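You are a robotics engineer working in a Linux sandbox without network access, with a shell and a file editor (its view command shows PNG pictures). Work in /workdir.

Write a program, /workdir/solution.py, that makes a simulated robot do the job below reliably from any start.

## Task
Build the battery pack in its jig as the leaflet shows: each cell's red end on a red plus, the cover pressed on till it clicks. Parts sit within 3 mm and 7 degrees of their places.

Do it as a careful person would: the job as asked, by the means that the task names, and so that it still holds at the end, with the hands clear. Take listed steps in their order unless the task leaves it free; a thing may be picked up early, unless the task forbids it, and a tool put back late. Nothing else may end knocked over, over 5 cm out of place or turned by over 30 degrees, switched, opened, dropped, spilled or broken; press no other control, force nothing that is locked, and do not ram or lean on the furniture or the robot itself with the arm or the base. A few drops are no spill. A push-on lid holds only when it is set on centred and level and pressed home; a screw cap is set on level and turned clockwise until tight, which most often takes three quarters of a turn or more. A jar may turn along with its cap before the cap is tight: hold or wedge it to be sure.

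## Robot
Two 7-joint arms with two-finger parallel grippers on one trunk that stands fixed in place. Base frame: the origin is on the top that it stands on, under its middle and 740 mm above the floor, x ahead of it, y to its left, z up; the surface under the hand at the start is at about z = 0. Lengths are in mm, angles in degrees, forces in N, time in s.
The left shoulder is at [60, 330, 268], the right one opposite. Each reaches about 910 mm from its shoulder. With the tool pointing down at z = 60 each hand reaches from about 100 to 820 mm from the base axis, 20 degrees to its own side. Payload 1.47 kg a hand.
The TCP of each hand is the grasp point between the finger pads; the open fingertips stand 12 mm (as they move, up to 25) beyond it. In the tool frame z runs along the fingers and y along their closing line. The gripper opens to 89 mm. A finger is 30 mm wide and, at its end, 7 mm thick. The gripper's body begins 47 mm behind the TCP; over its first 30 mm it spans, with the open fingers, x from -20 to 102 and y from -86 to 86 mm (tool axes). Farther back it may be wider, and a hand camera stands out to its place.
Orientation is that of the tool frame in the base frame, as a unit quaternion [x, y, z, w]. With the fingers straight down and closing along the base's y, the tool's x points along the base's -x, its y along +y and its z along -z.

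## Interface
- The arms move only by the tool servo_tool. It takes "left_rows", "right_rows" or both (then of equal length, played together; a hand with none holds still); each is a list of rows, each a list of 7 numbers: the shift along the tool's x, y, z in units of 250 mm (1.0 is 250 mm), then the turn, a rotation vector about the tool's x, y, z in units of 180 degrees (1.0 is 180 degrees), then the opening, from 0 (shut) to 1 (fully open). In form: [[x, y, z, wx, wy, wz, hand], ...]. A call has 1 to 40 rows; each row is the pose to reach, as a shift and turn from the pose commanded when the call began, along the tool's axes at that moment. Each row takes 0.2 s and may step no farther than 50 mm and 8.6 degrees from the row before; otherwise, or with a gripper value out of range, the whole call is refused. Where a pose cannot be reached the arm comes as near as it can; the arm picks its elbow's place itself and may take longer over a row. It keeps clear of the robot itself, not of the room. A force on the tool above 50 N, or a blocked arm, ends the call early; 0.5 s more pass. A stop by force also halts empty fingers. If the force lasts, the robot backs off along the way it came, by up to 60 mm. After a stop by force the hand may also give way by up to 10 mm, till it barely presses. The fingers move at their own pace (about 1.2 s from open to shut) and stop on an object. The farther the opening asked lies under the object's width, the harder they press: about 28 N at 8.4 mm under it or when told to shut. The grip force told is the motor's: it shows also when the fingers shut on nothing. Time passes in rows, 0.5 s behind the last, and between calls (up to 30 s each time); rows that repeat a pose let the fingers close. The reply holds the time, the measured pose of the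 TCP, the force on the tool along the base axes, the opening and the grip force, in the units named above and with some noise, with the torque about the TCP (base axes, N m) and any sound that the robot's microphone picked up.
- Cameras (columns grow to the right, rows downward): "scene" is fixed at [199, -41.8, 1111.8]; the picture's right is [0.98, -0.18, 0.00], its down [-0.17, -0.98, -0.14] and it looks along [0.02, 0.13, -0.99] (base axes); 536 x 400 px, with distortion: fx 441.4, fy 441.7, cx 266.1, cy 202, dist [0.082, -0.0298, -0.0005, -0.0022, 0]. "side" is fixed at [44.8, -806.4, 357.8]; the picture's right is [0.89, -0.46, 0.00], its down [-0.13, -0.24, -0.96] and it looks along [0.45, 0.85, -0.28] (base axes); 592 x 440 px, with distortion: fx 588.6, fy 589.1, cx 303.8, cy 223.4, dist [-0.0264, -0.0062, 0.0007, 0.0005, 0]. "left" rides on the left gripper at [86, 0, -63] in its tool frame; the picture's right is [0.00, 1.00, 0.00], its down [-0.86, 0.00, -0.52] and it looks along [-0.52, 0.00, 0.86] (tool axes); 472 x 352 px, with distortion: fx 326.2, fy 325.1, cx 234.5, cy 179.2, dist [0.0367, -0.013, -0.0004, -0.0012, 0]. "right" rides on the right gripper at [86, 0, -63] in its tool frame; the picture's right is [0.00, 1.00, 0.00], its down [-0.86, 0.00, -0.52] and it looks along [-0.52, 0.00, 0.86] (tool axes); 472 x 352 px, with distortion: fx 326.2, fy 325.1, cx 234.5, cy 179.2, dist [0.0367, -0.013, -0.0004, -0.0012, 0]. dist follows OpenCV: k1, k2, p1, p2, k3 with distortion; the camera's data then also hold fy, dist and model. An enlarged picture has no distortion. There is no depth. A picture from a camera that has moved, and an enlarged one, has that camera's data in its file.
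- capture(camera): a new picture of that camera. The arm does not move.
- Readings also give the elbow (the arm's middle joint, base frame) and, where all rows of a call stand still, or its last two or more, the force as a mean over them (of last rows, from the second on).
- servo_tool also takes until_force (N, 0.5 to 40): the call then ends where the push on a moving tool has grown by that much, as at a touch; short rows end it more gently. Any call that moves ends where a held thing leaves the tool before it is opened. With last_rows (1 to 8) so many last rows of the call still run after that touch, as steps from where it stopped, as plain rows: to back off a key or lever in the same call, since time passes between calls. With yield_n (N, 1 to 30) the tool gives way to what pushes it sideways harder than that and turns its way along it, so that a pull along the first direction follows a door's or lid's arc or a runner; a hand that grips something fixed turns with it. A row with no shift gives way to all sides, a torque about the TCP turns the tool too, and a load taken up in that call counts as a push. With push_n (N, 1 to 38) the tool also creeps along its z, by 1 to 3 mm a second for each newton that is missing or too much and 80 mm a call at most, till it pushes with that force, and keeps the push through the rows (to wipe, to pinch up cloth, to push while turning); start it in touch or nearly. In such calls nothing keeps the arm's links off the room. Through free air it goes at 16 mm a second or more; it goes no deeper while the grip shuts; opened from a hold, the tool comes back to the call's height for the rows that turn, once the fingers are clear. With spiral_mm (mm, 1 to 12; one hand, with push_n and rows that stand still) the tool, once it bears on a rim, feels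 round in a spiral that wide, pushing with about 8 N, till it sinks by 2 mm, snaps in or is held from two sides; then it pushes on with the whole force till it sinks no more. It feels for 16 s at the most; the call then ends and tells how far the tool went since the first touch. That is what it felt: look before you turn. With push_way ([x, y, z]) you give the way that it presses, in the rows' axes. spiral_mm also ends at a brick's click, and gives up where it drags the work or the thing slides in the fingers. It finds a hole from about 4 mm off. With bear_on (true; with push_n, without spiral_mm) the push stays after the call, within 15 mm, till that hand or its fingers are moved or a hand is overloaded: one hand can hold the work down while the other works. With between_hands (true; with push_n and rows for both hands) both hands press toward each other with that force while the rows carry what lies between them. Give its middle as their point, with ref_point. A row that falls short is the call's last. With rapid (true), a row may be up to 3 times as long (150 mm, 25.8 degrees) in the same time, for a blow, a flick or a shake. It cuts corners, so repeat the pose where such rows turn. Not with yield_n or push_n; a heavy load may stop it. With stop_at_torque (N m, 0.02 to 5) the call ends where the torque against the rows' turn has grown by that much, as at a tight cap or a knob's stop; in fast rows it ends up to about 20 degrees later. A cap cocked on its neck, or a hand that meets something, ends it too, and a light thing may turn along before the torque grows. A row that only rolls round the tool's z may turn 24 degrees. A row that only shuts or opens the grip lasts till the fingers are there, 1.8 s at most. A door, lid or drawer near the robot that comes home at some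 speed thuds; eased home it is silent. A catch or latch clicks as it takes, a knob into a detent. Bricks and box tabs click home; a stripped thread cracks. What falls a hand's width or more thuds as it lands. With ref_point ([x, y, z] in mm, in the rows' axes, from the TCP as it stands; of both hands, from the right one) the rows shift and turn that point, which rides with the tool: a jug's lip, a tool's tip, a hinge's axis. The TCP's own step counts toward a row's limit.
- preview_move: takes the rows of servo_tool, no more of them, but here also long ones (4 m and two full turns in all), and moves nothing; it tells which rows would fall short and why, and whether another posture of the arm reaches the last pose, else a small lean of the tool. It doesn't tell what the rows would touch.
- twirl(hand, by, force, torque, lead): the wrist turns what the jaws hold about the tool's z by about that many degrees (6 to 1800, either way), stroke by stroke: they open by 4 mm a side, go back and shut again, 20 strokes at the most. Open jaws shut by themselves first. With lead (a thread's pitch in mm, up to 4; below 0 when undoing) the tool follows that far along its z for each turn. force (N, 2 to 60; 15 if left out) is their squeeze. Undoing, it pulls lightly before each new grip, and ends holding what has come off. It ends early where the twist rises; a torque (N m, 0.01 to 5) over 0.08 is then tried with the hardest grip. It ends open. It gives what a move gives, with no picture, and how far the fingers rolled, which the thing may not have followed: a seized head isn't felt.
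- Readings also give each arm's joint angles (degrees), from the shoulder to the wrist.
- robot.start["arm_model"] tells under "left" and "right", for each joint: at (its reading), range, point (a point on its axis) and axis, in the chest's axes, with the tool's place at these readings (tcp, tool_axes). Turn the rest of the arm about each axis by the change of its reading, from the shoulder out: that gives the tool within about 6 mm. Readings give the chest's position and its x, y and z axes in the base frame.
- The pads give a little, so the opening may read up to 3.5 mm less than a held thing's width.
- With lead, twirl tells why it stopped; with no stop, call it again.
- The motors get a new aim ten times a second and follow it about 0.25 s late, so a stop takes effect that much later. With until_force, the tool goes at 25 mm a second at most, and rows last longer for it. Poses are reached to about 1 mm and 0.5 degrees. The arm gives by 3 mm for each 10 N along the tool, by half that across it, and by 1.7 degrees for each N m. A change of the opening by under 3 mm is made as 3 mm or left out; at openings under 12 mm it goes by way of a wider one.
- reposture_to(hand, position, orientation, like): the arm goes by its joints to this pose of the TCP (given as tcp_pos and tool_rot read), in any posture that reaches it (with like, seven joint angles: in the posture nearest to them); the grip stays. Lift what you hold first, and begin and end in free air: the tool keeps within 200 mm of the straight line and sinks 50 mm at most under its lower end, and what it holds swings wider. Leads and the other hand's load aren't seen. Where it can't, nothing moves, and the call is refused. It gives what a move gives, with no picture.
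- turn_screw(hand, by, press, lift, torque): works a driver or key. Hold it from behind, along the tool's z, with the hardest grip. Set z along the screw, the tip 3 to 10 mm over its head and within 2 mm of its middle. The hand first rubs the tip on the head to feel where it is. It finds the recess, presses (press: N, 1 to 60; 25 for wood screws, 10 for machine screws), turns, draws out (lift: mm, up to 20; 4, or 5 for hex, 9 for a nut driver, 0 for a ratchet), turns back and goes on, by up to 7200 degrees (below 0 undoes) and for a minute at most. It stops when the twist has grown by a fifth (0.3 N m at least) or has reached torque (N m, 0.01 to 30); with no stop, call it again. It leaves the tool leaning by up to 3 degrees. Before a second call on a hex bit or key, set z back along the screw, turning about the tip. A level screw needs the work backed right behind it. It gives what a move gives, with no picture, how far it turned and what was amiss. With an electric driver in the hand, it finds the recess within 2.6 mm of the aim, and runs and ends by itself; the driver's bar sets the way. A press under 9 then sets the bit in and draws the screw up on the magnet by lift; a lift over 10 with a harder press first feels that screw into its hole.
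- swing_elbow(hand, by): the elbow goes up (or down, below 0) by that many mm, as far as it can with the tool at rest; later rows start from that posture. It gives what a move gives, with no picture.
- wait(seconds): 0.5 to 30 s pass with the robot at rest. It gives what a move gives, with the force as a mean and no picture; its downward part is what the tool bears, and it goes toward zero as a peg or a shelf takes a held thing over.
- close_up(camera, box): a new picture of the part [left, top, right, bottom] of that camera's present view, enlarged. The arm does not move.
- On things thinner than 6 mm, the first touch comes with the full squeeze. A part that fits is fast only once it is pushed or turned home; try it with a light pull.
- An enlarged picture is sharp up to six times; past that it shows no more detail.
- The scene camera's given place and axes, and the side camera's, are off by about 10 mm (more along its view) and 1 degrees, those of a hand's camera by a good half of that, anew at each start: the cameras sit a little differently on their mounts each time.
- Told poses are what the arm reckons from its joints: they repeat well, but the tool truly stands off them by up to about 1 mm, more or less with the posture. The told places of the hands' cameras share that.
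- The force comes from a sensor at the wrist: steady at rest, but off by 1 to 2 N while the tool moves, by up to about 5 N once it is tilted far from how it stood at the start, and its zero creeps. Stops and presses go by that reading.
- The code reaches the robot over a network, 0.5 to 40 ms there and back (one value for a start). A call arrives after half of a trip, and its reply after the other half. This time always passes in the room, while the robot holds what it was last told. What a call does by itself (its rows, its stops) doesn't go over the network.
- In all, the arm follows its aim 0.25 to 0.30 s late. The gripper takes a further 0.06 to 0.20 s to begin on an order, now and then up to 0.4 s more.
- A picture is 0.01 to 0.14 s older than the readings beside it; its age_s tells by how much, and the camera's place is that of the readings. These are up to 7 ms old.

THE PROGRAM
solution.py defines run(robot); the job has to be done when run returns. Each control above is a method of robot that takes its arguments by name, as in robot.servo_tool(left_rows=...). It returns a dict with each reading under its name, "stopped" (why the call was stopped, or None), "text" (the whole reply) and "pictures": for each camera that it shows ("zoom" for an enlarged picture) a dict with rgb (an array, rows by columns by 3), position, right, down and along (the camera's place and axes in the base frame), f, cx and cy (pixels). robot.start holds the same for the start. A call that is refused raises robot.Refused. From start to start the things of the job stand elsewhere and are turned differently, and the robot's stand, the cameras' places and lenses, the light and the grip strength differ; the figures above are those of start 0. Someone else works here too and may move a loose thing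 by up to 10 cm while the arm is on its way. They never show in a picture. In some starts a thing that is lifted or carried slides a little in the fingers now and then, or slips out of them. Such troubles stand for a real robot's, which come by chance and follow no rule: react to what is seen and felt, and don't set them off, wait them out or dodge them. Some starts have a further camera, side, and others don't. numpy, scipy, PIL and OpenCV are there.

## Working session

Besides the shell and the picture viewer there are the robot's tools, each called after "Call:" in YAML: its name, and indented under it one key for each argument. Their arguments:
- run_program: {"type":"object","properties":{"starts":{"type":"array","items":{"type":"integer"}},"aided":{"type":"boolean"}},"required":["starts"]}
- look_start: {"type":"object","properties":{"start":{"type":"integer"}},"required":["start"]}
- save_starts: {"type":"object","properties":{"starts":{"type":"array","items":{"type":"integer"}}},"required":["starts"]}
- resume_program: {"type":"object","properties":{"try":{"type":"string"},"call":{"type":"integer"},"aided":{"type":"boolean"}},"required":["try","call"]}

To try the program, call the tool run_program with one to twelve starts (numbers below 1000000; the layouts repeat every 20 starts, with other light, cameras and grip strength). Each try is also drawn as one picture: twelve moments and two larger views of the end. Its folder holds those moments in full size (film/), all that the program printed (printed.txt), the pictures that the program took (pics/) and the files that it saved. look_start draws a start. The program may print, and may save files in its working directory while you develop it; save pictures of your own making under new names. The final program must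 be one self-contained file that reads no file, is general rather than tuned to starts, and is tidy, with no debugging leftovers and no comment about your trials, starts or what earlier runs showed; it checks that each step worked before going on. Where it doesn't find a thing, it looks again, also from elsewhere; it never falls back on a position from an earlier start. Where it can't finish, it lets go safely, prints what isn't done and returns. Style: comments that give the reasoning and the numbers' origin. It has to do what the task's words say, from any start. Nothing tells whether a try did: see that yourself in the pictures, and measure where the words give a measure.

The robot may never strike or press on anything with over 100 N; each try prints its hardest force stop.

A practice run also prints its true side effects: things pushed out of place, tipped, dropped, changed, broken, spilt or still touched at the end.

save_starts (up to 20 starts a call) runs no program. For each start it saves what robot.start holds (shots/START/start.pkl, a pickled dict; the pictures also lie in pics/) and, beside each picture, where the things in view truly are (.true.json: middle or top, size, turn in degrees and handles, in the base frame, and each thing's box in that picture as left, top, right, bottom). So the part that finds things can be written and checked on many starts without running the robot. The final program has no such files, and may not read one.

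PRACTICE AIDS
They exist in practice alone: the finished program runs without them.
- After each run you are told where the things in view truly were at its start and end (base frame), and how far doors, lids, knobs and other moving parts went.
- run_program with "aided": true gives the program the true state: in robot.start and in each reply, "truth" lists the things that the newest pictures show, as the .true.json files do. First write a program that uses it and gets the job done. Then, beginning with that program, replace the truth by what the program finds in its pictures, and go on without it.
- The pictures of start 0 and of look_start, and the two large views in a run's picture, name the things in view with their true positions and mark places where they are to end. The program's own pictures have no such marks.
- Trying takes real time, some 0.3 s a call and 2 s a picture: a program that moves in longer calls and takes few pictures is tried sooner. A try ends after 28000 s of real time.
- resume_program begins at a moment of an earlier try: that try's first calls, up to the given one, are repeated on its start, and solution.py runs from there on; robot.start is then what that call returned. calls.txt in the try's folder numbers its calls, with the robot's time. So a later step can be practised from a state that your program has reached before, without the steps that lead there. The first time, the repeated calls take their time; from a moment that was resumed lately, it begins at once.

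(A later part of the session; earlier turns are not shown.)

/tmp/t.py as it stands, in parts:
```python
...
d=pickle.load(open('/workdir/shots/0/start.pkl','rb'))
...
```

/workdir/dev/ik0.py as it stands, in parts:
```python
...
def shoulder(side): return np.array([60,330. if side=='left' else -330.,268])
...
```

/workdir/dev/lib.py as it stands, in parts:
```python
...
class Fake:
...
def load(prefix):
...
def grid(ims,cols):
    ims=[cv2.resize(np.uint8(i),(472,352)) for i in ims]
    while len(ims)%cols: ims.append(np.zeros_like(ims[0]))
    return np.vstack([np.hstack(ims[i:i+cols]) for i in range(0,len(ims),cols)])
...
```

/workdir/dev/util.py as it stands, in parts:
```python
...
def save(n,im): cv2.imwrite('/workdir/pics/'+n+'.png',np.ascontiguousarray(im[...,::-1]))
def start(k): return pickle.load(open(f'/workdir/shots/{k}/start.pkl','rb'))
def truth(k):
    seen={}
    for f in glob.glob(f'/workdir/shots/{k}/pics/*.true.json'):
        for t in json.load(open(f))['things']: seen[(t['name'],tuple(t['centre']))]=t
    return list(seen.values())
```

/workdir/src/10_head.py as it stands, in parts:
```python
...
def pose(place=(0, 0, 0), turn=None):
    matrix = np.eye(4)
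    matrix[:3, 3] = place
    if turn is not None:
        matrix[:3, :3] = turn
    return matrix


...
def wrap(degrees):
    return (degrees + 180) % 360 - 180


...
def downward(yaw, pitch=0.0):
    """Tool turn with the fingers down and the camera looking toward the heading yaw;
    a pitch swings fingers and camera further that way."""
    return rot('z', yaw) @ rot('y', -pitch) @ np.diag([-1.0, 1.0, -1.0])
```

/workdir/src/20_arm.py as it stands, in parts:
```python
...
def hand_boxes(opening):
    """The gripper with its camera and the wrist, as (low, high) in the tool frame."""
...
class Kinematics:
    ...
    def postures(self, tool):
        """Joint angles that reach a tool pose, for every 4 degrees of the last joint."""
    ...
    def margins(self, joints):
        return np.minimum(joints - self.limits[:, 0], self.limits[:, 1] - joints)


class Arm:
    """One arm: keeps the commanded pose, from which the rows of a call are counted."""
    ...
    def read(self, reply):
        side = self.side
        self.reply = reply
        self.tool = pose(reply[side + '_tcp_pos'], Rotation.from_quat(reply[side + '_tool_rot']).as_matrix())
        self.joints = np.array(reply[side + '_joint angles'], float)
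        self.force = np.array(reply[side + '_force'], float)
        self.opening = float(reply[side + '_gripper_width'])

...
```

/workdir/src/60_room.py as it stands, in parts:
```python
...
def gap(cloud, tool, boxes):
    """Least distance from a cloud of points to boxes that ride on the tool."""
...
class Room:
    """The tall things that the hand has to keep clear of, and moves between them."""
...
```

```bash
cd /workdir && ls runs | tail -8; ls runs/010_start1 | head -80; grep -n '#' runs/010_start1/calls.log | cut -c1-200 | tail -40; cat dev/mont.py dev/util.py; cat shots/1/pics/000_scene.true.json | head -c 2500
```

```text
008_start19
008_start3
008_start7
009_start3
010_start0
010_start1
010_start16
010_start3
calls.log
calls.txt
film
film.png
fit040_near.png
fit046_grip.png
fit051_hand.png
fit054_hand.png
fit064_seated.png
fit072_near.png
fit078_grip.png
fit083_hand.png
fit086_hand.png
fit096_seated.png
fit104_near.png
fit110_grip.png
fit115_hand.png
fit118_hand.png
fit128_seated.png
fit136_near.png
fit142_grip.png
fit147_hand.png
fit150_hand.png
fit160_seated.png
fit168_near.png
fit174_grip.png
fit179_hand.png
fit182_hand.png
fit192_seated.png
fit200_near.png
fit206_grip.png
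fit211_hand.png
fit214_hand.png
fit242_seated.png
fit250_near.png
fit256_grip.png
fit261_hand.png
fit264_hand.png
fit292_seated.png
fit300_near.png
fit306_grip.png
fit315_hand.png
fit318_hand.png
fit328_seated.png
fit336_near.png
fit342_grip.png
fit347_hand.png
fit350_hand.png
fit378_seated.png
fit499_near.png
fit582_near.png
fit665_near.png
fit748_near.png
fit831_near.png
fits.pkl
log.pkl
pics
printed.txt
solution.py
430:   # grip release button 0.94 [-1.19 -0.94 -0.02 -0.86 -0.   -0.29] 0.56 [-3.46  0.99  3.54] truth err [-0.1  1.  -0.1] yaw -179.7 tilt 0
436:   # hand release button 0.89 [-0.08 -0.04 -0.   -0.01 -0.   -0.05] 0.59 [-1.41  0.22  2.6 ] truth err [-0.9 -0.2 -0.4] yaw -179.5 tilt 0
440:   # hand release button 0.89 [ 0.01 -0.01  0.   -0.01  0.   -0.03] 0.61 [-0.76 -0.2   1.95] truth err [-1.6 -0.3  0.2] yaw -179.5 tilt 0
444:   # lowered 0.0 0 [-1.48  0.87 23.03] [1.1 2.4 2.7]
448:   # lowered 0.0 0.9 [-0.65  0.94 21.43] [0.8 2.4 1.4]
452:   # lowered 0.0 -0.9 [-1.06 -0.92 19.73] [1.2 1.9 1. ]
456:   # lowered 1.5 0 [-0.26  1.   20.22] [-0.1  4.2  2. ]
460:   # lowered -1.5 0 [-1.74 -1.1  18.02] [0.7 3.2 2.2]
464:   # lowered 0.0 1.8 [-0.18  1.52 20.61] [-0.4  3.3  2.6]
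468:   # lowered 0.0 -1.8 [-1.1  -2.54 18.93] [0.1 4.8 2.7]
476:   # seated release button 0.0 [0. 0. 0. 0. 0. 0.] truth err [  8.1 -29.2  15.1] yaw -175.4 tilt 53
477:   # ===== the cover
526:   # note [((0.78), [206.0, -316.0, 21.0], -75, 0)]
527:   # TROUBLE the cover is no longer where it was
533:   # note [((0.82), [206.0, -314.0, 21.0], -75, 0)]
534:   # ===== the cover
600:   # note [((0.81), [206.0, -315.0, 21.0], -75, 0)]
604:   # near cover 0.79 truth err [-0.3 -0.1 -0. ] yaw 179.7 tilt 0
609:   # TROUBLE the fingers did not close on the cover
615:   # note [((0.8), [206.0, -315.0, 21.0], -75, 0)]
616:   # ===== the cover
688:   # note [((0.81), [205.0, -314.0, 21.0], -75, 0)]
692:   # near cover 0.82 truth err [-0.4 -0.2 -0. ] yaw -179.3 tilt 0
697:   # TROUBLE the fingers did not close on the cover
703:   # note [((0.81), [205.0, -314.0, 21.0], -75, 0)]
704:   # ===== the cover
776:   # note [((0.81), [205.0, -315.0, 21.0], -75, 0)]
780:   # near cover 0.85 truth err [-0.6 -0.1 -0. ] yaw -179.3 tilt 0
785:   # TROUBLE the fingers did not close on the cover
791:   # note [((0.8), [205.0, -315.0, 21.0], -75, 0)]
792:   # ===== the cover
864:   # note [((0.79), [205.0, -315.0, 21.0], -75, 0)]
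868:   # near cover 0.87 truth err [-0.4 -0.3 -0. ] yaw 179.8 tilt 0
873:   # TROUBLE the fingers did not close on the cover
879:   # note [((0.8), [205.0, -316.0, 21.0], -75, 0)]
880:   # ===== the cover
952:   # note [((0.79), [205.0, -316.0, 21.0], -75, 0)]
956:   # near cover 0.96 truth err [-0.4  0.  -0. ] yaw -179.7 tilt 0
961:   # TROUBLE the fingers did not close on the cover
967:   # note [((0.79), [205.0, -315.0, 21.0], -75, 0)]
import sys,glob
from PIL import Image
def last(): return sorted(glob.glob('/workdir/runs/*'))[-1]
def mont(files,cols,out='/workdir/pics/m.png',scale=1,gamma=1):
    ims=[Image.open(f).convert('RGB') for f in files]
    w=max(i.width for i in ims);h=max(i.height for i in ims)
    W=Image.new('RGB',(w*cols,h*((len(ims)+cols-1)//cols)))
    for k,i in enumerate(ims): W.paste(i,(w*(k%cols),h*(k//cols)))
    if gamma!=1: W=W.point(lambda v:255*(v/255)**gamma)
    if scale!=1: W=W.resize((int(W.width*scale),int(W.height*scale)),Image.LANCZOS)
    W.save(out)
if __name__=='__main__':
    d=sys.argv[1]; d=last() if d=='-' else glob.glob(f'/workdir/runs/{d}*')[0]
    cols=int(sys.argv[2]); scale=float(sys.argv[3]); g=float(sys.argv[4])
    fs=[]
    for n in sys.argv[5:]: fs+=sorted(glob.glob(f'{d}/{n}.png'))
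    mont(fs,cols,scale=scale,gamma=g); print([f.split('/')[-1] for f in fs])
import numpy as np, cv2, pickle, math, glob, json
np.set_printoptions(precision=2,suppress=True,linewidth=150)
def axes(p): return np.array([p['right'],p['down'],p['along']],float)
def Kof(p): return np.array([[p['f'],0,p['cx']],[0,p.get('fy',p['f']),p['cy']],[0,0,1.]])
def project(p,P):
    X=(np.asarray(P,float).reshape(-1,3)-p['position'])@axes(p).T
    x=X[:,:2]/np.maximum(X[:,2:],1e-3)
    if 'dist' in p:
        k1,k2,p1,p2,k3=p['dist']; r2=np.minimum((x**2).sum(1),2); g=1+k1*r2+k2*r2*r2
        x=np.c_[x[:,0]*g+2*p1*x[:,0]*x[:,1]+p2*(r2+2*x[:,0]**2), x[:,1]*g+p1*(r2+2*x[:,1]**2)+2*p2*x[:,0]*x[:,1]]
    return x*[p['f'],p.get('fy',p['f'])]+[p['cx'],p['cy']]
def ray(p,uv):
    x=cv2.undistortPoints(np.asarray(uv,float).reshape(-1,1,2),Kof(p),np.asarray(p.get('dist',np.zeros(5)),float)).reshape(-1,2)
    return np.c_[x,np.ones(len(x))]@axes(p)
def onz(p,uv,z):
    d=ray(p,uv); return p['position']+d*((z-p['position'][2])/d[:,2:])
def ortho(p,o,yaw,xr,yr,z,res):
    a=math.radians(yaw); ex=np.array([math.cos(a),math.sin(a),0]); ey=np.array([-math.sin(a),math.cos(a),0])
    xs=np.arange(xr[0],xr[1],res); ys=np.arange(yr[1],yr[0],-res); X,Y=np.meshgrid(xs,ys)
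    P=np.array([o[0],o[1],z])+X[...,None]*ex+Y[...,None]*ey
    uv=project(p,P).reshape(*X.shape,2).astype(np.float32)
    return cv2.remap(p['rgb'],uv[...,0],uv[...,1],cv2.INTER_CUBIC)
def save(n,im): cv2.imwrite('/workdir/pics/'+n+'.png',np.ascontiguousarray(im[...,::-1]))
def start(k): return pickle.load(open(f'/workdir/shots/{k}/start.pkl','rb'))
def truth(k):
    seen={}
    for f in glob.glob(f'/workdir/shots/{k}/pics/*.true.json'):
        for t in json.load(open(f))['things']: seen[(t['name'],tuple(t['centre']))]=t
    return list(seen.values())
{"time_s": 0.0, "things": [{"name": "battery cell", "centre": [242.0, 216.0, 15.0], "size": [18.0, 18.0, 65.0], "yaw": -81.0, "tilt": 90, "foot_top_z": [6.0, 24.0], "box": [276, 282, 300, 297]}, {"name": "battery cell", "centre": [248.0, 184.0, 15.0], "size": [18.0, 18.0, 65.0], "yaw": -81.0, "tilt": 90, "foot_top_z": [6.0, 24.0], "box": [271, 271, 295, 285]}, {"name": "battery cell", "centre": [253.0, 151.0, 15.0], "size": [18.0, 18.0, 65.0], "yaw": -81.0, "tilt": 90, "foot_top_z": [6.0, 24.0], "box": [266, 259, 290, 275]}, {"name": "battery cell", "centre": [258.0, 118.0, 15.0], "size": [18.0, 18.0, 65.0], "yaw": -81.0, "tilt": 90, "foot_top_z": [6.0, 24.0], "box": [261, 248, 285, 263]}, {"name": "battery cell", "centre": [264.0, 86.0, 15.0], "size": [18.0, 18.0, 65.0], "yaw": -81.0, "tilt": 90, "foot_top_z": [6.0, 24.0], "box": [256, 238, 281, 252]}, {"name": "contact strip", "centre": [342.0, 130.0, 20.0], "size": [106.0, 3.0, 32.0], "yaw": -81.0, "tilt": 0, "foot_top_z": [4.0, 36.0], "box": [236, 249, 252, 285]}, {"name": "contact strip", "centre": [382.0, 136.0, 20.0], "size": [106.0, 3.0, 32.0], "yaw": -81.0, "tilt": 0, "foot_top_z": [4.0, 36.0], "box": [223, 255, 239, 291]}, {"name": "circuit board", "centre": [498.0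, -396.0, 7.0], "size": [123.0, 56.0, 13.0], "yaw": -78.0, "tilt": 0, "foot_top_z": [0.0, 13.0], "box": [133, 83, 168, 127]}, {"name": "release button", "centre": [375.0, -18.0, 23.0], "size": [12.0, 26.0, 46.0], "yaw": -162.0, "tilt": 0, "foot_top_z": [0.0, 46.0], "box": [216, 212, 225, 224]}, {"name": "battery cover", "centre": [206.0, -315.0, 21.0], "size": [152.0, 87.0, 42.0], "yaw": 105.0, "tilt": 0, "foot_top_z": [0.0, 42.0], "box": [230, 78, 279, 137]}, {"name": "battery leaflet", "centre": [542.0, -24.0, 133.0], "size": [420.0, 193.0, 265.0], "yaw": -91.0, "tilt": 0, "foot_top_z": [0.0, 265.0], "box": [100, 134, 212, 316]}, {"name": "battery lower shell", "centre": [258.0, -76.0, 22.0], "size": [152.0, 87.0, 31.0], "yaw": -81.0, "tilt": 0, "foot_top_z": [6.0, 37.0], "box": [233, 159, 281, 219]}]}
```

```bash
cd /workdir && cat > /tmp/a.py <<'E'
exec(open('/workdir/dev/lib.py').read())
log,arm,eye,views=load('010_start1')
print([(v.call) for v in views if v.call>470])
vs=[v for v in views if v.call>470]
ims=[views[0].rgb,views[1].rgb]+[v.rgb for v in vs[:7]]
g=grid(ims,3); g=(255*(g/255.)**.7).astype(np.uint8); save('m',g)
E
python3 /tmp/a.py; sed -n 477,535p runs/010_start1/calls.log | cut -c1-190
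```

```text
[496, 499, 508, 579, 582, 591, 662, 665, 674, 745, 748, 757, 828, 831, 840]
   # ===== the cover
379 servo  t 468.6 [247.1, -18.2, 195.1] f [0.8, -0.2, 0.2] w 62.0 0.0 q [56, -19, 2, 142, 1, 57, 49]  
380 repos  t 472.4 [209.0, -323.5, 164.4] f [0.7, 0.2, 0.3] w 62.0 0.0 q [60, -42, -35, 158, 154, -61, -59]  
381 preview  right hand would fall short: row 4, 5, 6 (row 4: the arm would meet the robot's body; short by 20.0 mm and 0.0 degrees; no clear posture reaches the last pose from here; it does
382 reposture_to REFUSED it found no way there; nothing moved {'position': [209.4, -323.6, 164.5], 'like': [-56.1, -41.7, 35.1, 157.5, -154.1, -61.2, -146.6]}
383 repos  t 475.2 [410.5, -488.3, 528.7] f [0.4, -0.3, 1.3] w 62.0 0.0 q [20, -42, -10, 158, 51, -60, -87]  
384 repos  t 477.9 [396.7, -141.6, 528.2] f [0.5, -0.6, 0.8] w 62.0 0.0 q [-16, -42, 11, 158, -51, -61, -118]  
385 reposture_to REFUSED it found no way there; nothing moved {'position': [209.4, -323.6, 164.5], 'like': [-56.1, -41.7, 35.1, 157.5, -154.1, -61.2, -146.6]}
386 repos  t 482.4 [208.9, -323.5, 164.6] f [0.8, -0.1, 0.2] w 62.0 0.1 q [85, -59, -44, 161, 141, -73, -34]  
387 preview  right hand would fall short: row 4, 5, 6 (row 4: the arm would meet the robot's body; short by 19.0 mm and 0.0 degrees; no clear posture reaches the last pose from here; it does
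388 reposture_to REFUSED it found no way there; nothing moved {'position': [209.4, -323.6, 204.5], 'like': [-61.1, -47.0, 33.9, 153.1, -154.4, -70.5, -150.6]}
389 repos  t 485.1 [354.2, -486.5, 597.2] f [0.6, -1.0, 0.7] w 62.0 0.1 q [38, -56, -19, 158, 43, -73, -74]  
390 repos  t 487.8 [290.5, -108.3, 594.2] f [0.2, -0.9, 0.3] w 62.0 0.1 q [-11, -51, 7, 156, -55, -71, -112]  
391 reposture_to REFUSED it found no way there; nothing moved {'position': [209.4, -323.6, 204.5], 'like': [-61.1, -47.0, 33.9, 153.1, -154.4, -70.5, -150.6]}
392 reposture_to REFUSED it found no way there; nothing moved {'position': [209.4, -323.6, 204.5], 'like': [-114.1, 47.0, 146.1, 153.1, 154.3, -70.5, -54.6]}
393 repos  t 489.9 [525.0, -285.7, 483.2] f [0.5, -0.9, 0.7] w 62.0 0.1 q [-45, -18, 53, 155, 14, -71, -93]  
394 repos  t 492.1 [428.2, -466.9, 237.9] f [0.6, -0.2, 0.8] w 62.0 0.0 q [-80, 15, 100, 154, 84, -71, -74]  
395 reposture_to REFUSED it found no way there; nothing moved {'position': [209.4, -323.6, 204.5], 'like': [-114.1, 47.0, 146.1, 153.1, 154.3, -70.5, -54.6]}
396 repos  t 497.7 [209.6, -324.0, 204.2] f [0.6, -0.3, 0.1] w 62.0 0.0 q [-30, -36, 19, 151, -168, -64, -125]  
397 preview  every row is in reach
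398 servo  t 498.7 [209.2, -323.0, 164.2] f [0.6, -0.1, 0.3] w 62.0 0.0 q [-29, -32, 21, 156, -167, -56, -124]  
399 preview  right hand would fall short: row 4, 5, 6 (row 4: the arm would meet the robot's body; short by 19.0 mm and 0.0 degrees; no clear posture reaches the last pose from here; it does
400 servo  t 499.4 [209.2, -323.1, 164.5] f [0.6, -0.2, 0.3] w 62.0 0.0 q [-29, -32, 21, 156, -167, -56, -124]  
401 reposture_to REFUSED it found no way there; nothing moved {'position': [205.3, -308.2, 164.5], 'like': [66.5, -42.1, -34.4, 158.0, 154.4, -61.3, 127.5]}
402 repos  t 502.3 [370.3, -84.3, 495.2] f [0.1, -0.7, 0.7] w 62.0 0.0 q [3, -36, 2, 156, -60, -57, -40]  
403 repos  t 505.2 [456.1, -419.3, 512.9] f [0.8, -1.2, 0.7] w 62.0 0.0 q [33, -39, -15, 158, 46, -59, 45]  
404 repos  t 508.1 [204.8, -308.3, 164.4] f [0.6, -0.3, 0.2] w 62.0 0.0 q [62, -40, -32, 158, 156, -60, 124]  
405 preview  right hand would fall short: row 3, 4, 5, 6 (row 3: the arm would meet the robot's body; short by 7.0 mm and 0.0 degrees; no clear posture reaches the last pose from here; it do
406 reposture_to REFUSED it found no way there; nothing moved {'position': [205.3, -308.2, 164.5], 'like': [-76.7, -61.6, 44.4, 161.6, -140.5, -75.3, 11.5]}
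407 repos  t 510.8 [354.2, -515.6, 544.7] f [0.5, -0.5, 0.6] w 62.0 0.1 q [15, -47, -6, 159, 58, -64, 87]  
408 repos  t 513.4 [351.4, -152.9, 580.3] f [0.4, -0.9, 0.7] w 62.0 0.0 q [-28, -54, 18, 161, -41, -69, 47]  
409 reposture_to REFUSED it found no way there; nothing moved {'position': [205.3, -308.2, 164.5], 'like': [-76.7, -61.6, 44.4, 161.6, -140.5, -75.3, 11.5]}
410 repos  t 516.7 [205.0, -308.2, 164.3] f [0.8, 0.0, 0.2] w 62.0 0.1 q [-21, -33, 19, 156, -168, -56, 63]  
411 preview  right hand would fall short: row 3, 4, 5, 6 (row 3: the arm would meet the robot's body; short by 7.0 mm and 0.0 degrees; no clear posture reaches the last pose from here; it do
412 servo  t 517.7 [204.9, -308.1, 204.8] f [0.7, -0.2, 0.3] w 62.0 0.0 q [-17, -35, 15, 151, -170, -63, 66]  
413 servo  t 518.7 [205.3, -308.1, 265.1] f [0.7, -0.2, 0.1] w 62.0 0.0 q [-18, -38, 14, 143, -171, -74, 66]  
414 reposture_to REFUSED it found no way there; nothing moved {'position': [205.3, -308.2, 264.5], 'like': [-69.1, -55.5, 32.7, 146.0, -153.5, -85.3, 23.5]}
415 repos  t 519.8 [197.2, -308.2, 270.7] f [0.8, -0.1, 0.5] w 62.0 0.0 q [-35, -44, 20, 144, -165, -78, 52]  
416 reposture_to REFUSED it found no way there; nothing moved {'position': [197.2, -306.5, 270.9], 'like': [-52.2, -49.5, 26.4, 144.9, -159.4, -81.6, 37.5]}
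417 reposture_to REFUSED it found no way there; nothing moved {'position': [205.3, -308.2, 264.5], 'like': [32.4, -37.1, -12.6, 142.7, 172.1, -73.9, 99.5]}
418 repos  t 522.7 [299.6, -104.1, 655.7] f [0.1, -0.9, 0.7] w 62.0 0.1 q [-9, -41, 7, 144, -53, -75, 66]  
419 repos  t 525.7 [318.6, -522.5, 646.0] f [0.6, -1.1, 0.8] w 62.0 0.1 q [9, -39, -1, 143, 60, -75, 84]  
420 repos  t 528.6 [204.7, -308.1, 264.4] f [0.8, -0.5, 0.5] w 62.0 0.0 q [29, -37, -11, 143, 173, -74, 97]  
421 preview  right hand would fall short: row 2, 3, 4, 5 (row 2: the arm would meet the robot's body; short by 18.0 mm and 0.0 degrees; another posture of the arm reaches the last pose)
422 servo  t 529.4 [205.0, -308.6, 264.5] f [0.7, -0.5, 0.5] w 62.0 0.1 q [29, -37, -11, 143, 173, -74, 97]  
423 repos  t 530.6 [213.4, -338.7, 164.5] f [1.0, 0.1, 0.1] w 62.0 0.1 q [52, -39, -34, 157, 156, -60, 112]  
424 preview  every row is in reach
425 wait {'seconds': 0.5} t 531.6 [213.5, -338.7, 164.7] f [0.9, 0.0, 0.4] w 62.0 0.1 q [52, -39, -34, 156, 156, -60, 112]  
426 capture  
   # note [((0.78), [206.0, -316.0, 21.0], -75, 0)]
   # TROUBLE the cover is no longer where it was
427 servo  t 532.9 [213.5, -338.7, 164.6] f [0.9, -0.1, 0.4] w 68.0 0.0 q [52, -39, -34, 156, 156, -60, 112]  
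428 servo  t 533.6 [213.1, -338.9, 169.9] f [0.7, -0.3, 0.3] w 68.0 0.0 q [52, -40, -34, 156, 156, -61, 112]  
429 servo  t 535.0 [213.1, -338.9, 169.9] f [0.8, -0.3, 0.3] w 88.8 0.0 q [52, -40, -34, 156, 156, -61, 112]  
430 wait {'seconds': 0.5} t 536.0 [213.1, -338.9, 169.9] f [0.7, -0.3, 0.4] w 88.8 0.0 q [52, -40, -34, 156, 156, -61, 112]  
431 capture  
   # note [((0.82), [206.0, -314.0, 21.0], -75, 0)]
   # ===== the cover
432 servo  t 537.7 [213.1, -338.9, 169.8] f [0.8, -0.2, 0.4] w 62.0 0.1 q [52, -40, -34, 156, 156, -61, 112]  
```

View /workdir/pics/m.png

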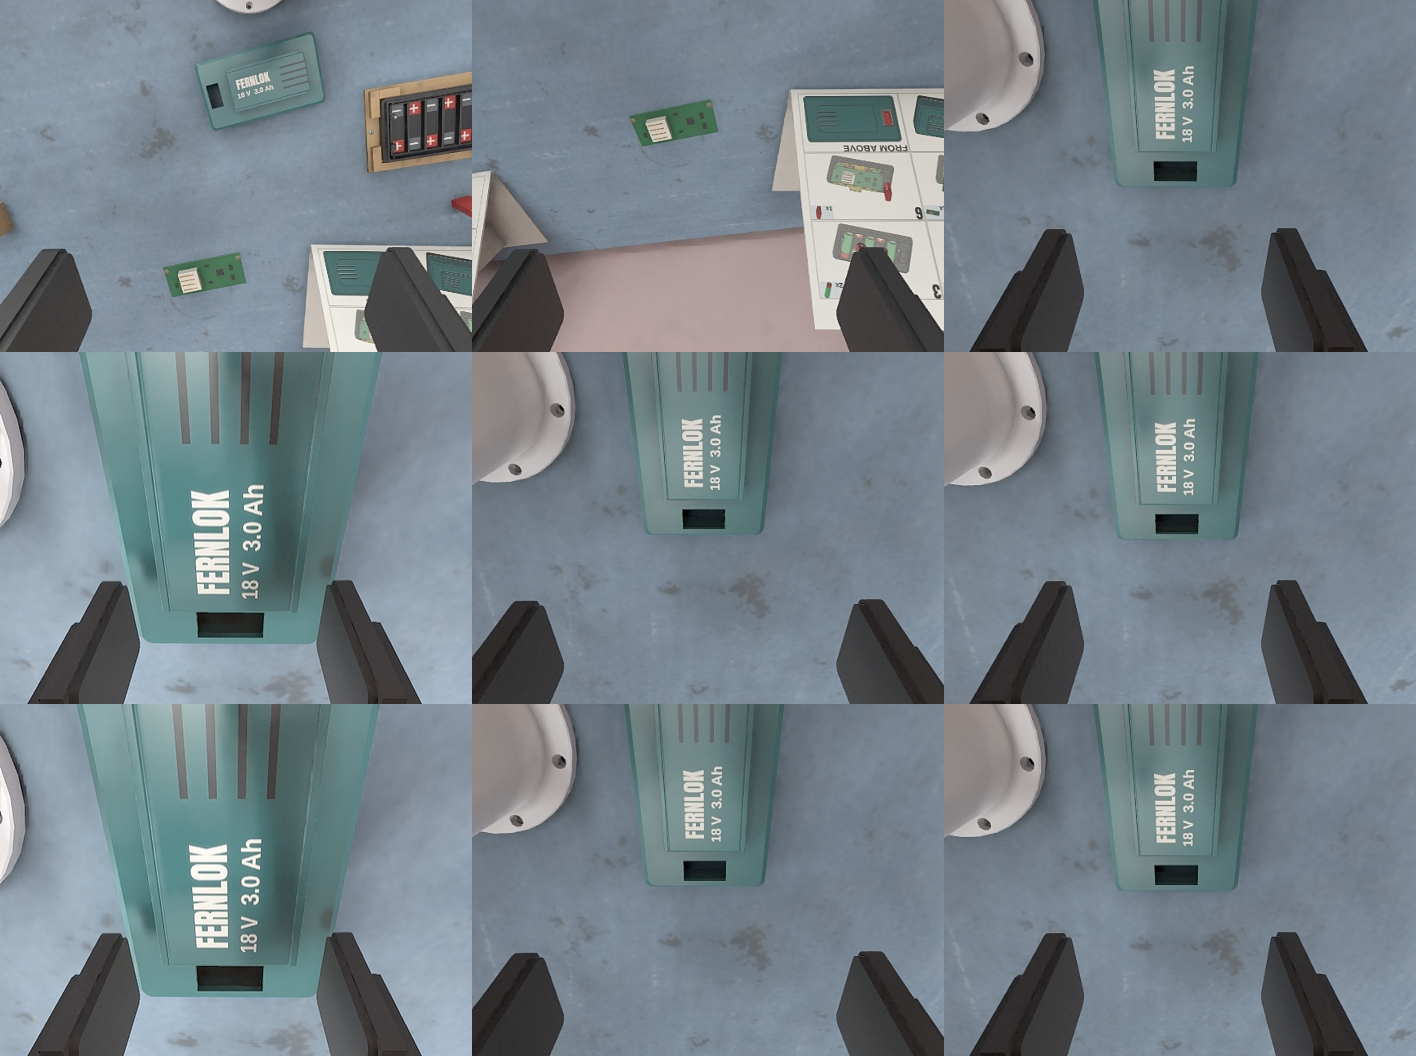

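```bash
cd /workdir && for r in 009_start3 010_start3 010_start16 010_start0 010_start1; do echo == $r; grep -B5 -E 'TROUBLE it slipped' runs/$r/calls.log | cut -c1-260; grep -E 'SLID' runs/$r/calls.log | cut -c1-120; done
```

```text
== 009_start3
== 010_start3
45 wait {'seconds': 0.5} t 54.0 [312.9, 85.8, 34.5] f [0.1, 0.0, 0.6] w 64.8 24.9 q [59, 21, -1, 125, 0, 34, 139]  
46 close_u {'box': [102, 135, 392, 352]} 
   # grip cell 0.95 [-0.96 -0.47 -0.03  0.03  0.    0.53] 0.43 [-1.1  -0.23  0.  ] truth err [ 0.5 -0.4 -0.1] yaw -0.5 tilt 90
47 servo  t 55.4 [313.5, 85.7, 58.2] f [-0.2, 0.2, -0.6] w 64.8 25.4 q [59, 18, -1, 124, 0, 37, 139]  
48 servo  t 56.8 [313.2, 85.8, 98.5] f [-0.2, -0.1, -0.1] w 54.7 0.0 q [59, 13, -1, 123, 0, 43, 140] stopped in row 3 (right hand): the held thing left the tool; the commanded pose is now the measured one {'stopped in row 3 (right hand)': 'the held thing left 
   # TROUBLE it slipped out of the fingers
== 010_start16
78 close_u {'box': [78, 115, 395, 352]} 
   # grip cell 0.99 [-0.67 -0.34 -0.04  0.02  0.    0.05] 0.2 [-0.6  -0.27  0.  ] truth err [-0.1  0.1  0.2] yaw -0.6 tilt 90
79 servo  t 97.2 [207.9, 217.4, 58.5] f [0.1, 0.2, -0.9] w 65.2 24.6 q [74, 31, 1, 104, -1, 45, 157]  
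80 servo  t 98.4 [208.1, 217.7, 98.7] f [0.1, -0.2, -0.9] w 65.2 24.5 q [74, 27, 1, 103, 0, 50, 156]  
81 repos  t 100.0 [214.8, 48.5, 103.9] f [0.0, -0.1, -0.6] w 54.8 0.0 q [68, 0, 0, 140, 0, 40, 149] stopped (right hand): the held thing left the tool; the commanded pose is now the measured one {'stopped (right hand)': 'the held thing left the tool; the comma
   # TROUBLE it slipped out of the fingers
   # SLID 2.1486620197778152 0.08163265306122448 [ 0.48  0.04  0.04 -0.02  0.    0.02]
== 010_start0
   # SLID 0.6652188004871661 0.89 [ 0.04  0.01  0.06  0.05  0.   -0.02]
   # SLID 0.6309159293564562 0.66 [ 0.03  0.04  0.04  0.06  0.   -0.03]
== 010_start1
   # SLID 1.705807421953817 0.504424778761062 [ 0.01 -0.14 -0.   -0.38  0.   -0.12]
   # SLID 2.776726789436523 0.6991150442477876 [-0.   -0.06 -0.   -0.05  0.    0.12]
   # SLID 15.603935706705228 0.6132075471698113 [-0.02 -0.15 -0.01 -0.33  0.   -0.29]
   # SLID 19.43176343298089 0.17142857142857143 [-0.16  0.11 -0.07  0.01  0.01 -0.21]
   # SLID 1.7794805156604134 0.13186813186813187 [-0.03 -0.14  0.    0.07 -0.01  0.18]
```

```bash
cd /workdir && cat > /tmp/a.py <<'E'
exec(open('/workdir/dev/lib.py').read())
from util import truth,start
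r=Fake(start(0)); arm=Arm(r,'right'); K=arm.kinematics
room=Room(arm,[K.shoulder,np.array([60,330,268.])])
for k in range(20):
    T=truth(k); out=[]
    for t in T:
        if t['name'] in('battery cover','release button','circuit board'):
            c=np.array(t['centre']); d=c[:2]-K.shoulder[:2]; rr=np.linalg.norm(d)
            s=f"{t['name'].split()[1]} {c[:2].astype(int).tolist()} r={rr:.0f} rel={wrap(t['yaw']-math.degrees(math.atan2(d[1],d[0])))%180:.0f}"
            if rr<230:
                z=55
                ok=[]
                for yaw in ((0,180) if 'cover' in t['name'] else (90,-90,0,180)):
                    for p in (0,-15,-25,-35,-45):
                        tool=pose((c[0],c[1],z),downward(t['yaw']+yaw,p))
                        ps=room.postures(tool,(False,))
                        if ps: ok.append((yaw,p,int(K.margins(ps[0][1]).min()),int(gap(room.body,tool,hand_boxes(56))))); 
                s+=' '+str(ok)
            out.append(s)
    print(k,' | '.join(sorted(out)))
E
python3 /tmp/a.py
```

```text
0 board [372, -216] r=332 rel=156 | button [158, -62] r=285 rel=43 | cover [142, -195] r=158 rel=153 [(180, -15, 3, 20), (180, -25, 11, 29), (180, -35, 18, 43), (180, -45, 22, 59)]
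1 board [498, -396] r=443 rel=111 | button [375, -18] r=443 rel=153 | cover [206, -315] r=147 rel=99 [(0, -35, 2, 19), (0, -45, 3, 21), (180, -25, 2, 28), (180, -35, 4, 31), (180, -45, 10, 36)]
2 board [485, -396] r=430 rel=177 | button [404, -3] r=475 rel=47 | cover [260, -338] r=200 rel=13 [(0, 0, 2, 83), (180, 0, 2, 41), (180, -15, 12, 56), (180, -25, 20, 69), (180, -35, 19, 85), (180, -45, 21, 102)]
3 board [433, -169] r=406 rel=60 | button [175, -184] r=186 rel=26 [(90, 0, 2, 66), (90, -45, 2, 44), (-90, 0, 2, 66), (-90, -15, 3, 74), (-90, -25, 9, 80), (-90, -35, 15, 86), (-90, -45, 21, 87), (0, 0, 2, 33), (0, -15, 8, 46), (0, -25, 16, 57), (0, -35, 22, 70), (0, -45, 21, 86), (180, 0, 2, 70)] | cover [232, -395] r=184 rel=97 [(0, 0, 2, 58), (0, -15, 2, 57), (0, -25, 2, 57), (0, -35, 5, 57), (0, -45, 9, 58), (180, 0, 2, 58), (180, -15, 2, 61), (180, -25, 4, 62), (180, -35, 9, 65), (180, -45, 14, 68)]
4 board [409, -392] r=354 rel=97 | button [406, -11] r=471 rel=59 | cover [239, -409] r=196 rel=141 [(0, 0, 2, 78), (180, 0, 2, 58), (180, -15, 8, 66), (180, -25, 16, 74), (180, -35, 19, 84), (180, -45, 20, 97)]
5 board [463, -228] r=416 rel=164 | button [250, 135] r=502 rel=81 | cover [164, -143] r=214 rel=99 [(0, 0, 2, 59), (0, -15, 5, 71), (0, -25, 10, 81), (0, -35, 15, 94), (0, -45, 20, 99), (180, 0, 2, 89), (180, -15, 2, 41), (180, -25, 4, 15), (180, -35, 8, 2), (180, -45, 13, 0)]
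6 board [486, -454] r=444 rel=21 | button [206, -27] r=336 rel=93 | cover [324, -285] r=268 rel=104
7 board [435, -467] r=399 rel=6 | button [437, -88] r=448 rel=114 | cover [348, -306] r=289 rel=109
8 board [477, -381] r=420 rel=95 | button [411, -180] r=382 rel=50 | cover [290, -320] r=230 rel=176
9 board [435, -143] r=419 rel=59 | button [184, -24] r=330 rel=141 | cover [296, -314] r=237 rel=155
10 board [507, -351] r=447 rel=10 | button [429, -37] r=471 rel=149 | cover [252, -357] r=194 rel=6 [(0, 0, 2, 78), (180, 0, 2, 35), (180, -15, 13, 51), (180, -25, 20, 65), (180, -35, 19, 81), (180, -45, 19, 99)]
11 board [490, -315] r=430 rel=84 | button [197, -83] r=282 rel=32 | cover [246, -277] r=193 rel=37 [(0, 0, 2, 75), (180, 0, 2, 54), (180, -15, 8, 61), (180, -25, 16, 70), (180, -35, 21, 81), (180, -45, 21, 94)]
12 board [587, -290] r=529 rel=179 | button [194, -119] r=250 rel=37 | cover [333, -298] r=275 rel=141
13 board [483, -437] r=436 rel=19 | button [399, 27] r=492 rel=7 | cover [274, -316] r=214 rel=48 [(0, 0, 2, 96), (180, 0, 2, 89), (180, -15, 11, 94), (180, -25, 18, 100), (180, -35, 20, 108), (180, -45, 20, 116)]
14 board [423, 27] r=509 rel=42 | button [466, -261] r=412 rel=156 | cover [356, -227] r=313 rel=80
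15 board [621, -338] r=561 rel=88 | button [395, -353] r=336 rel=150 | cover [241, -354] r=183 rel=165 [(0, 0, 2, 66), (180, 0, 2, 23), (180, -15, 9, 39), (180, -25, 17, 53), (180, -35, 21, 67), (180, -45, 20, 85)]
16 board [344, -204] r=311 rel=60 | button [378, -332] r=318 rel=63 | cover [150, -189] r=167 rel=81 [(0, -25, 2, 40), (0, -35, 2, 40), (0, -45, 6, 40), (180, -15, 2, 45), (180, -25, 2, 25), (180, -35, 8, 0), (180, -45, 13, 0)]
17 board [505, -399] r=450 rel=59 | button [435, -105] r=437 rel=45 | cover [324, -301] r=266 rel=119
18 board [452, -97] r=456 rel=61 | button [334, -213] r=298 rel=121 | cover [267, -373] r=211 rel=69 [(0, 0, 2, 88), (0, -15, 7, 95), (0, -25, 13, 100), (0, -35, 19, 105), (0, -45, 24, 110), (180, 0, 2, 88), (180, -15, 2, 80), (180, -25, 2, 76), (180, -35, 3, 75), (180, -45, 7, 73)]
19 board [373, -290] r=316 rel=48 | button [370, -38] r=426 rel=161 | cover [139, -157] r=190 rel=132 [(0, 0, 2, 68), (0, -15, 6, 72), (0, -25, 13, 77), (0, -35, 20, 84), (0, -45, 24, 92), (180, 0, 2, 71)]
```

```bash
cd /workdir && grep -E 'seated|lowered' runs/010_start1/calls.log | head -40 | cut -c1-150; cat > /tmp/a.py <<'E'
exec(open('/workdir/dev/lib.py').read())
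log,arm,eye,views=load('010_start1')
V={v.call:v for v in views}
ims=[views[4].rgb,views[5].rgb]+[V[k].rgb for k in (197,200,206,214,242,336,342)]
g=grid(ims,3); g=(255*(g/255.)**.7).astype(np.uint8); save('m',g)
print(arm.kinematics.limits)
E
python3 /tmp/a.py
```

```text
   # lowered 0.0 0 [0.13 0.27 7.2 ] [1.1 0.5 0.8]
   # seated cell 0.93 [-0.17  0.32 -0.17  0.25  1.48 -0.13] truth err [-0.4 -0.1  0.2] yaw 0.5 tilt 90
   # lowered 0.0 0 [ 0.1  -0.1   7.04] [0.1 0.2 0.4]
   # seated cell 0.97 [ 0.2  -1.18 -0.28  1.61  9.45 -0.56] truth err [-0.3  0.3  0.1] yaw 0.2 tilt 90
   # lowered 0.0 0 [-0.37  0.42  7.69] [-0.3  3.2  0.4]
   # seated cell 0.89 [ 0.72 -1.65 -0.28  0.99  5.82 -0.51] truth err [-0.2 -0.2  0.1] yaw 0.2 tilt 90
   # lowered 0.0 0 [-0.3  -0.46  7.2 ] [ 0.3  0.2 -0.1]
   # seated cell 0.95 [-0.41  0.19  1.57  0.09  0.52 -0.26] truth err [-0.   0.3  2. ] yaw 0.4 tilt 90
   # lowered 0.0 0 [-0.23 -0.39  7.68] [ 0.2 -0.1 -0.2]
   # seated cell 0.98 [-0.79  0.86  0.16  0.68  3.98  0.34] truth err [-0.2 -0.2  0.6] yaw 1.0 tilt 90
   # lowered 0.0 0 [-0.38  0.85  9.92] [0.7 0.3 0.9]
   # lowered 0.0 0.9 [-0.03  1.1  10.12] [0.1 0.3 0.9]
   # lowered 0.0 -0.9 [-0.51  0.31 10.44] [2.6 1.3 0.1]
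   # lowered 1.5 0 [1.58 0.46 9.82] [ 2.4 -0.7  0. ]
   # lowered -1.5 0 [-1.01  0.57  9.91] [ 2.8 -0.3  0.2]
   # lowered 0.0 1.8 [-0.2   1.33  9.82] [-0.5 -0.3  1.5]
   # lowered 0.0 -1.8 [ 0.37 -1.3  17.62] [ 0.8 -0.2 -0.1]
   # seated contact strip 0.73 [-0.45  2.54  0.28  1.87 -5.36  0.55] truth err [ 1.  -3.4 -5.7] yaw -178.9 tilt 9
   # lowered 0.0 0 [-0.16  0.33 12.59] [ 2.7 -0.6  0.8]
   # lowered 0.0 0.9 [-0.23  1.49 12.7 ] [0.3 0.  1.3]
   # lowered 0.0 -0.9 [-0.49  0.28 12.92] [ 3.2  1.  -0.1]
   # lowered 1.5 0 [ 1.1   0.68 12.69] [ 2.7 -0.7  0.2]
   # lowered -1.5 0 [-1.62  0.83 12.39] [1.  0.5 1. ]
   # lowered 0.0 1.8 [-0.39  1.68 12.48] [-0.4 -0.4  1.1]
   # lowered 0.0 -1.8 [ 0.03 -0.13 12.9 ] [ 5.3  0.8 -1. ]
   # seated contact strip 0.8 [ 0.8   0.75  1.36  0.85 -2.84  0.4 ] truth err [ 1.4 -2.5 -4.6] yaw -179.0 tilt 7
   # lowered 0.0 0 [-0.46  0.47 -1.01] [ 0.4 -0.2  2.6]
   # seated circuit board 0.44 [-4.08 -1.26  2.44  0.49  5.08  1.2 ] truth err [ 0.9 -6.  -0.6] yaw 0.9 tilt 5
   # lowered 0.0 0 [-1.48  0.87 23.03] [1.1 2.4 2.7]
   # lowered 0.0 0.9 [-0.65  0.94 21.43] [0.8 2.4 1.4]
   # lowered 0.0 -0.9 [-1.06 -0.92 19.73] [1.2 1.9 1. ]
   # lowered 1.5 0 [-0.26  1.   20.22] [-0.1  4.2  2. ]
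   # lowered -1.5 0 [-1.74 -1.1  18.02] [0.7 3.2 2.2]
   # lowered 0.0 1.8 [-0.18  1.52 20.61] [-0.4  3.3  2.6]
   # lowered 0.0 -1.8 [-1.1  -2.54 18.93] [0.1 4.8 2.7]
   # seated release button 0.0 [0. 0. 0. 0. 0. 0.] truth err [  8.1 -29.2  15.1] yaw -175.4 tilt 53
[[-175.  175.]
 [-116.  118.]
 [-175.  175.]
 [  -3.  181.]
 [-175.  175.]
 [ -95.  178.]
 [-175.  175.]]
```

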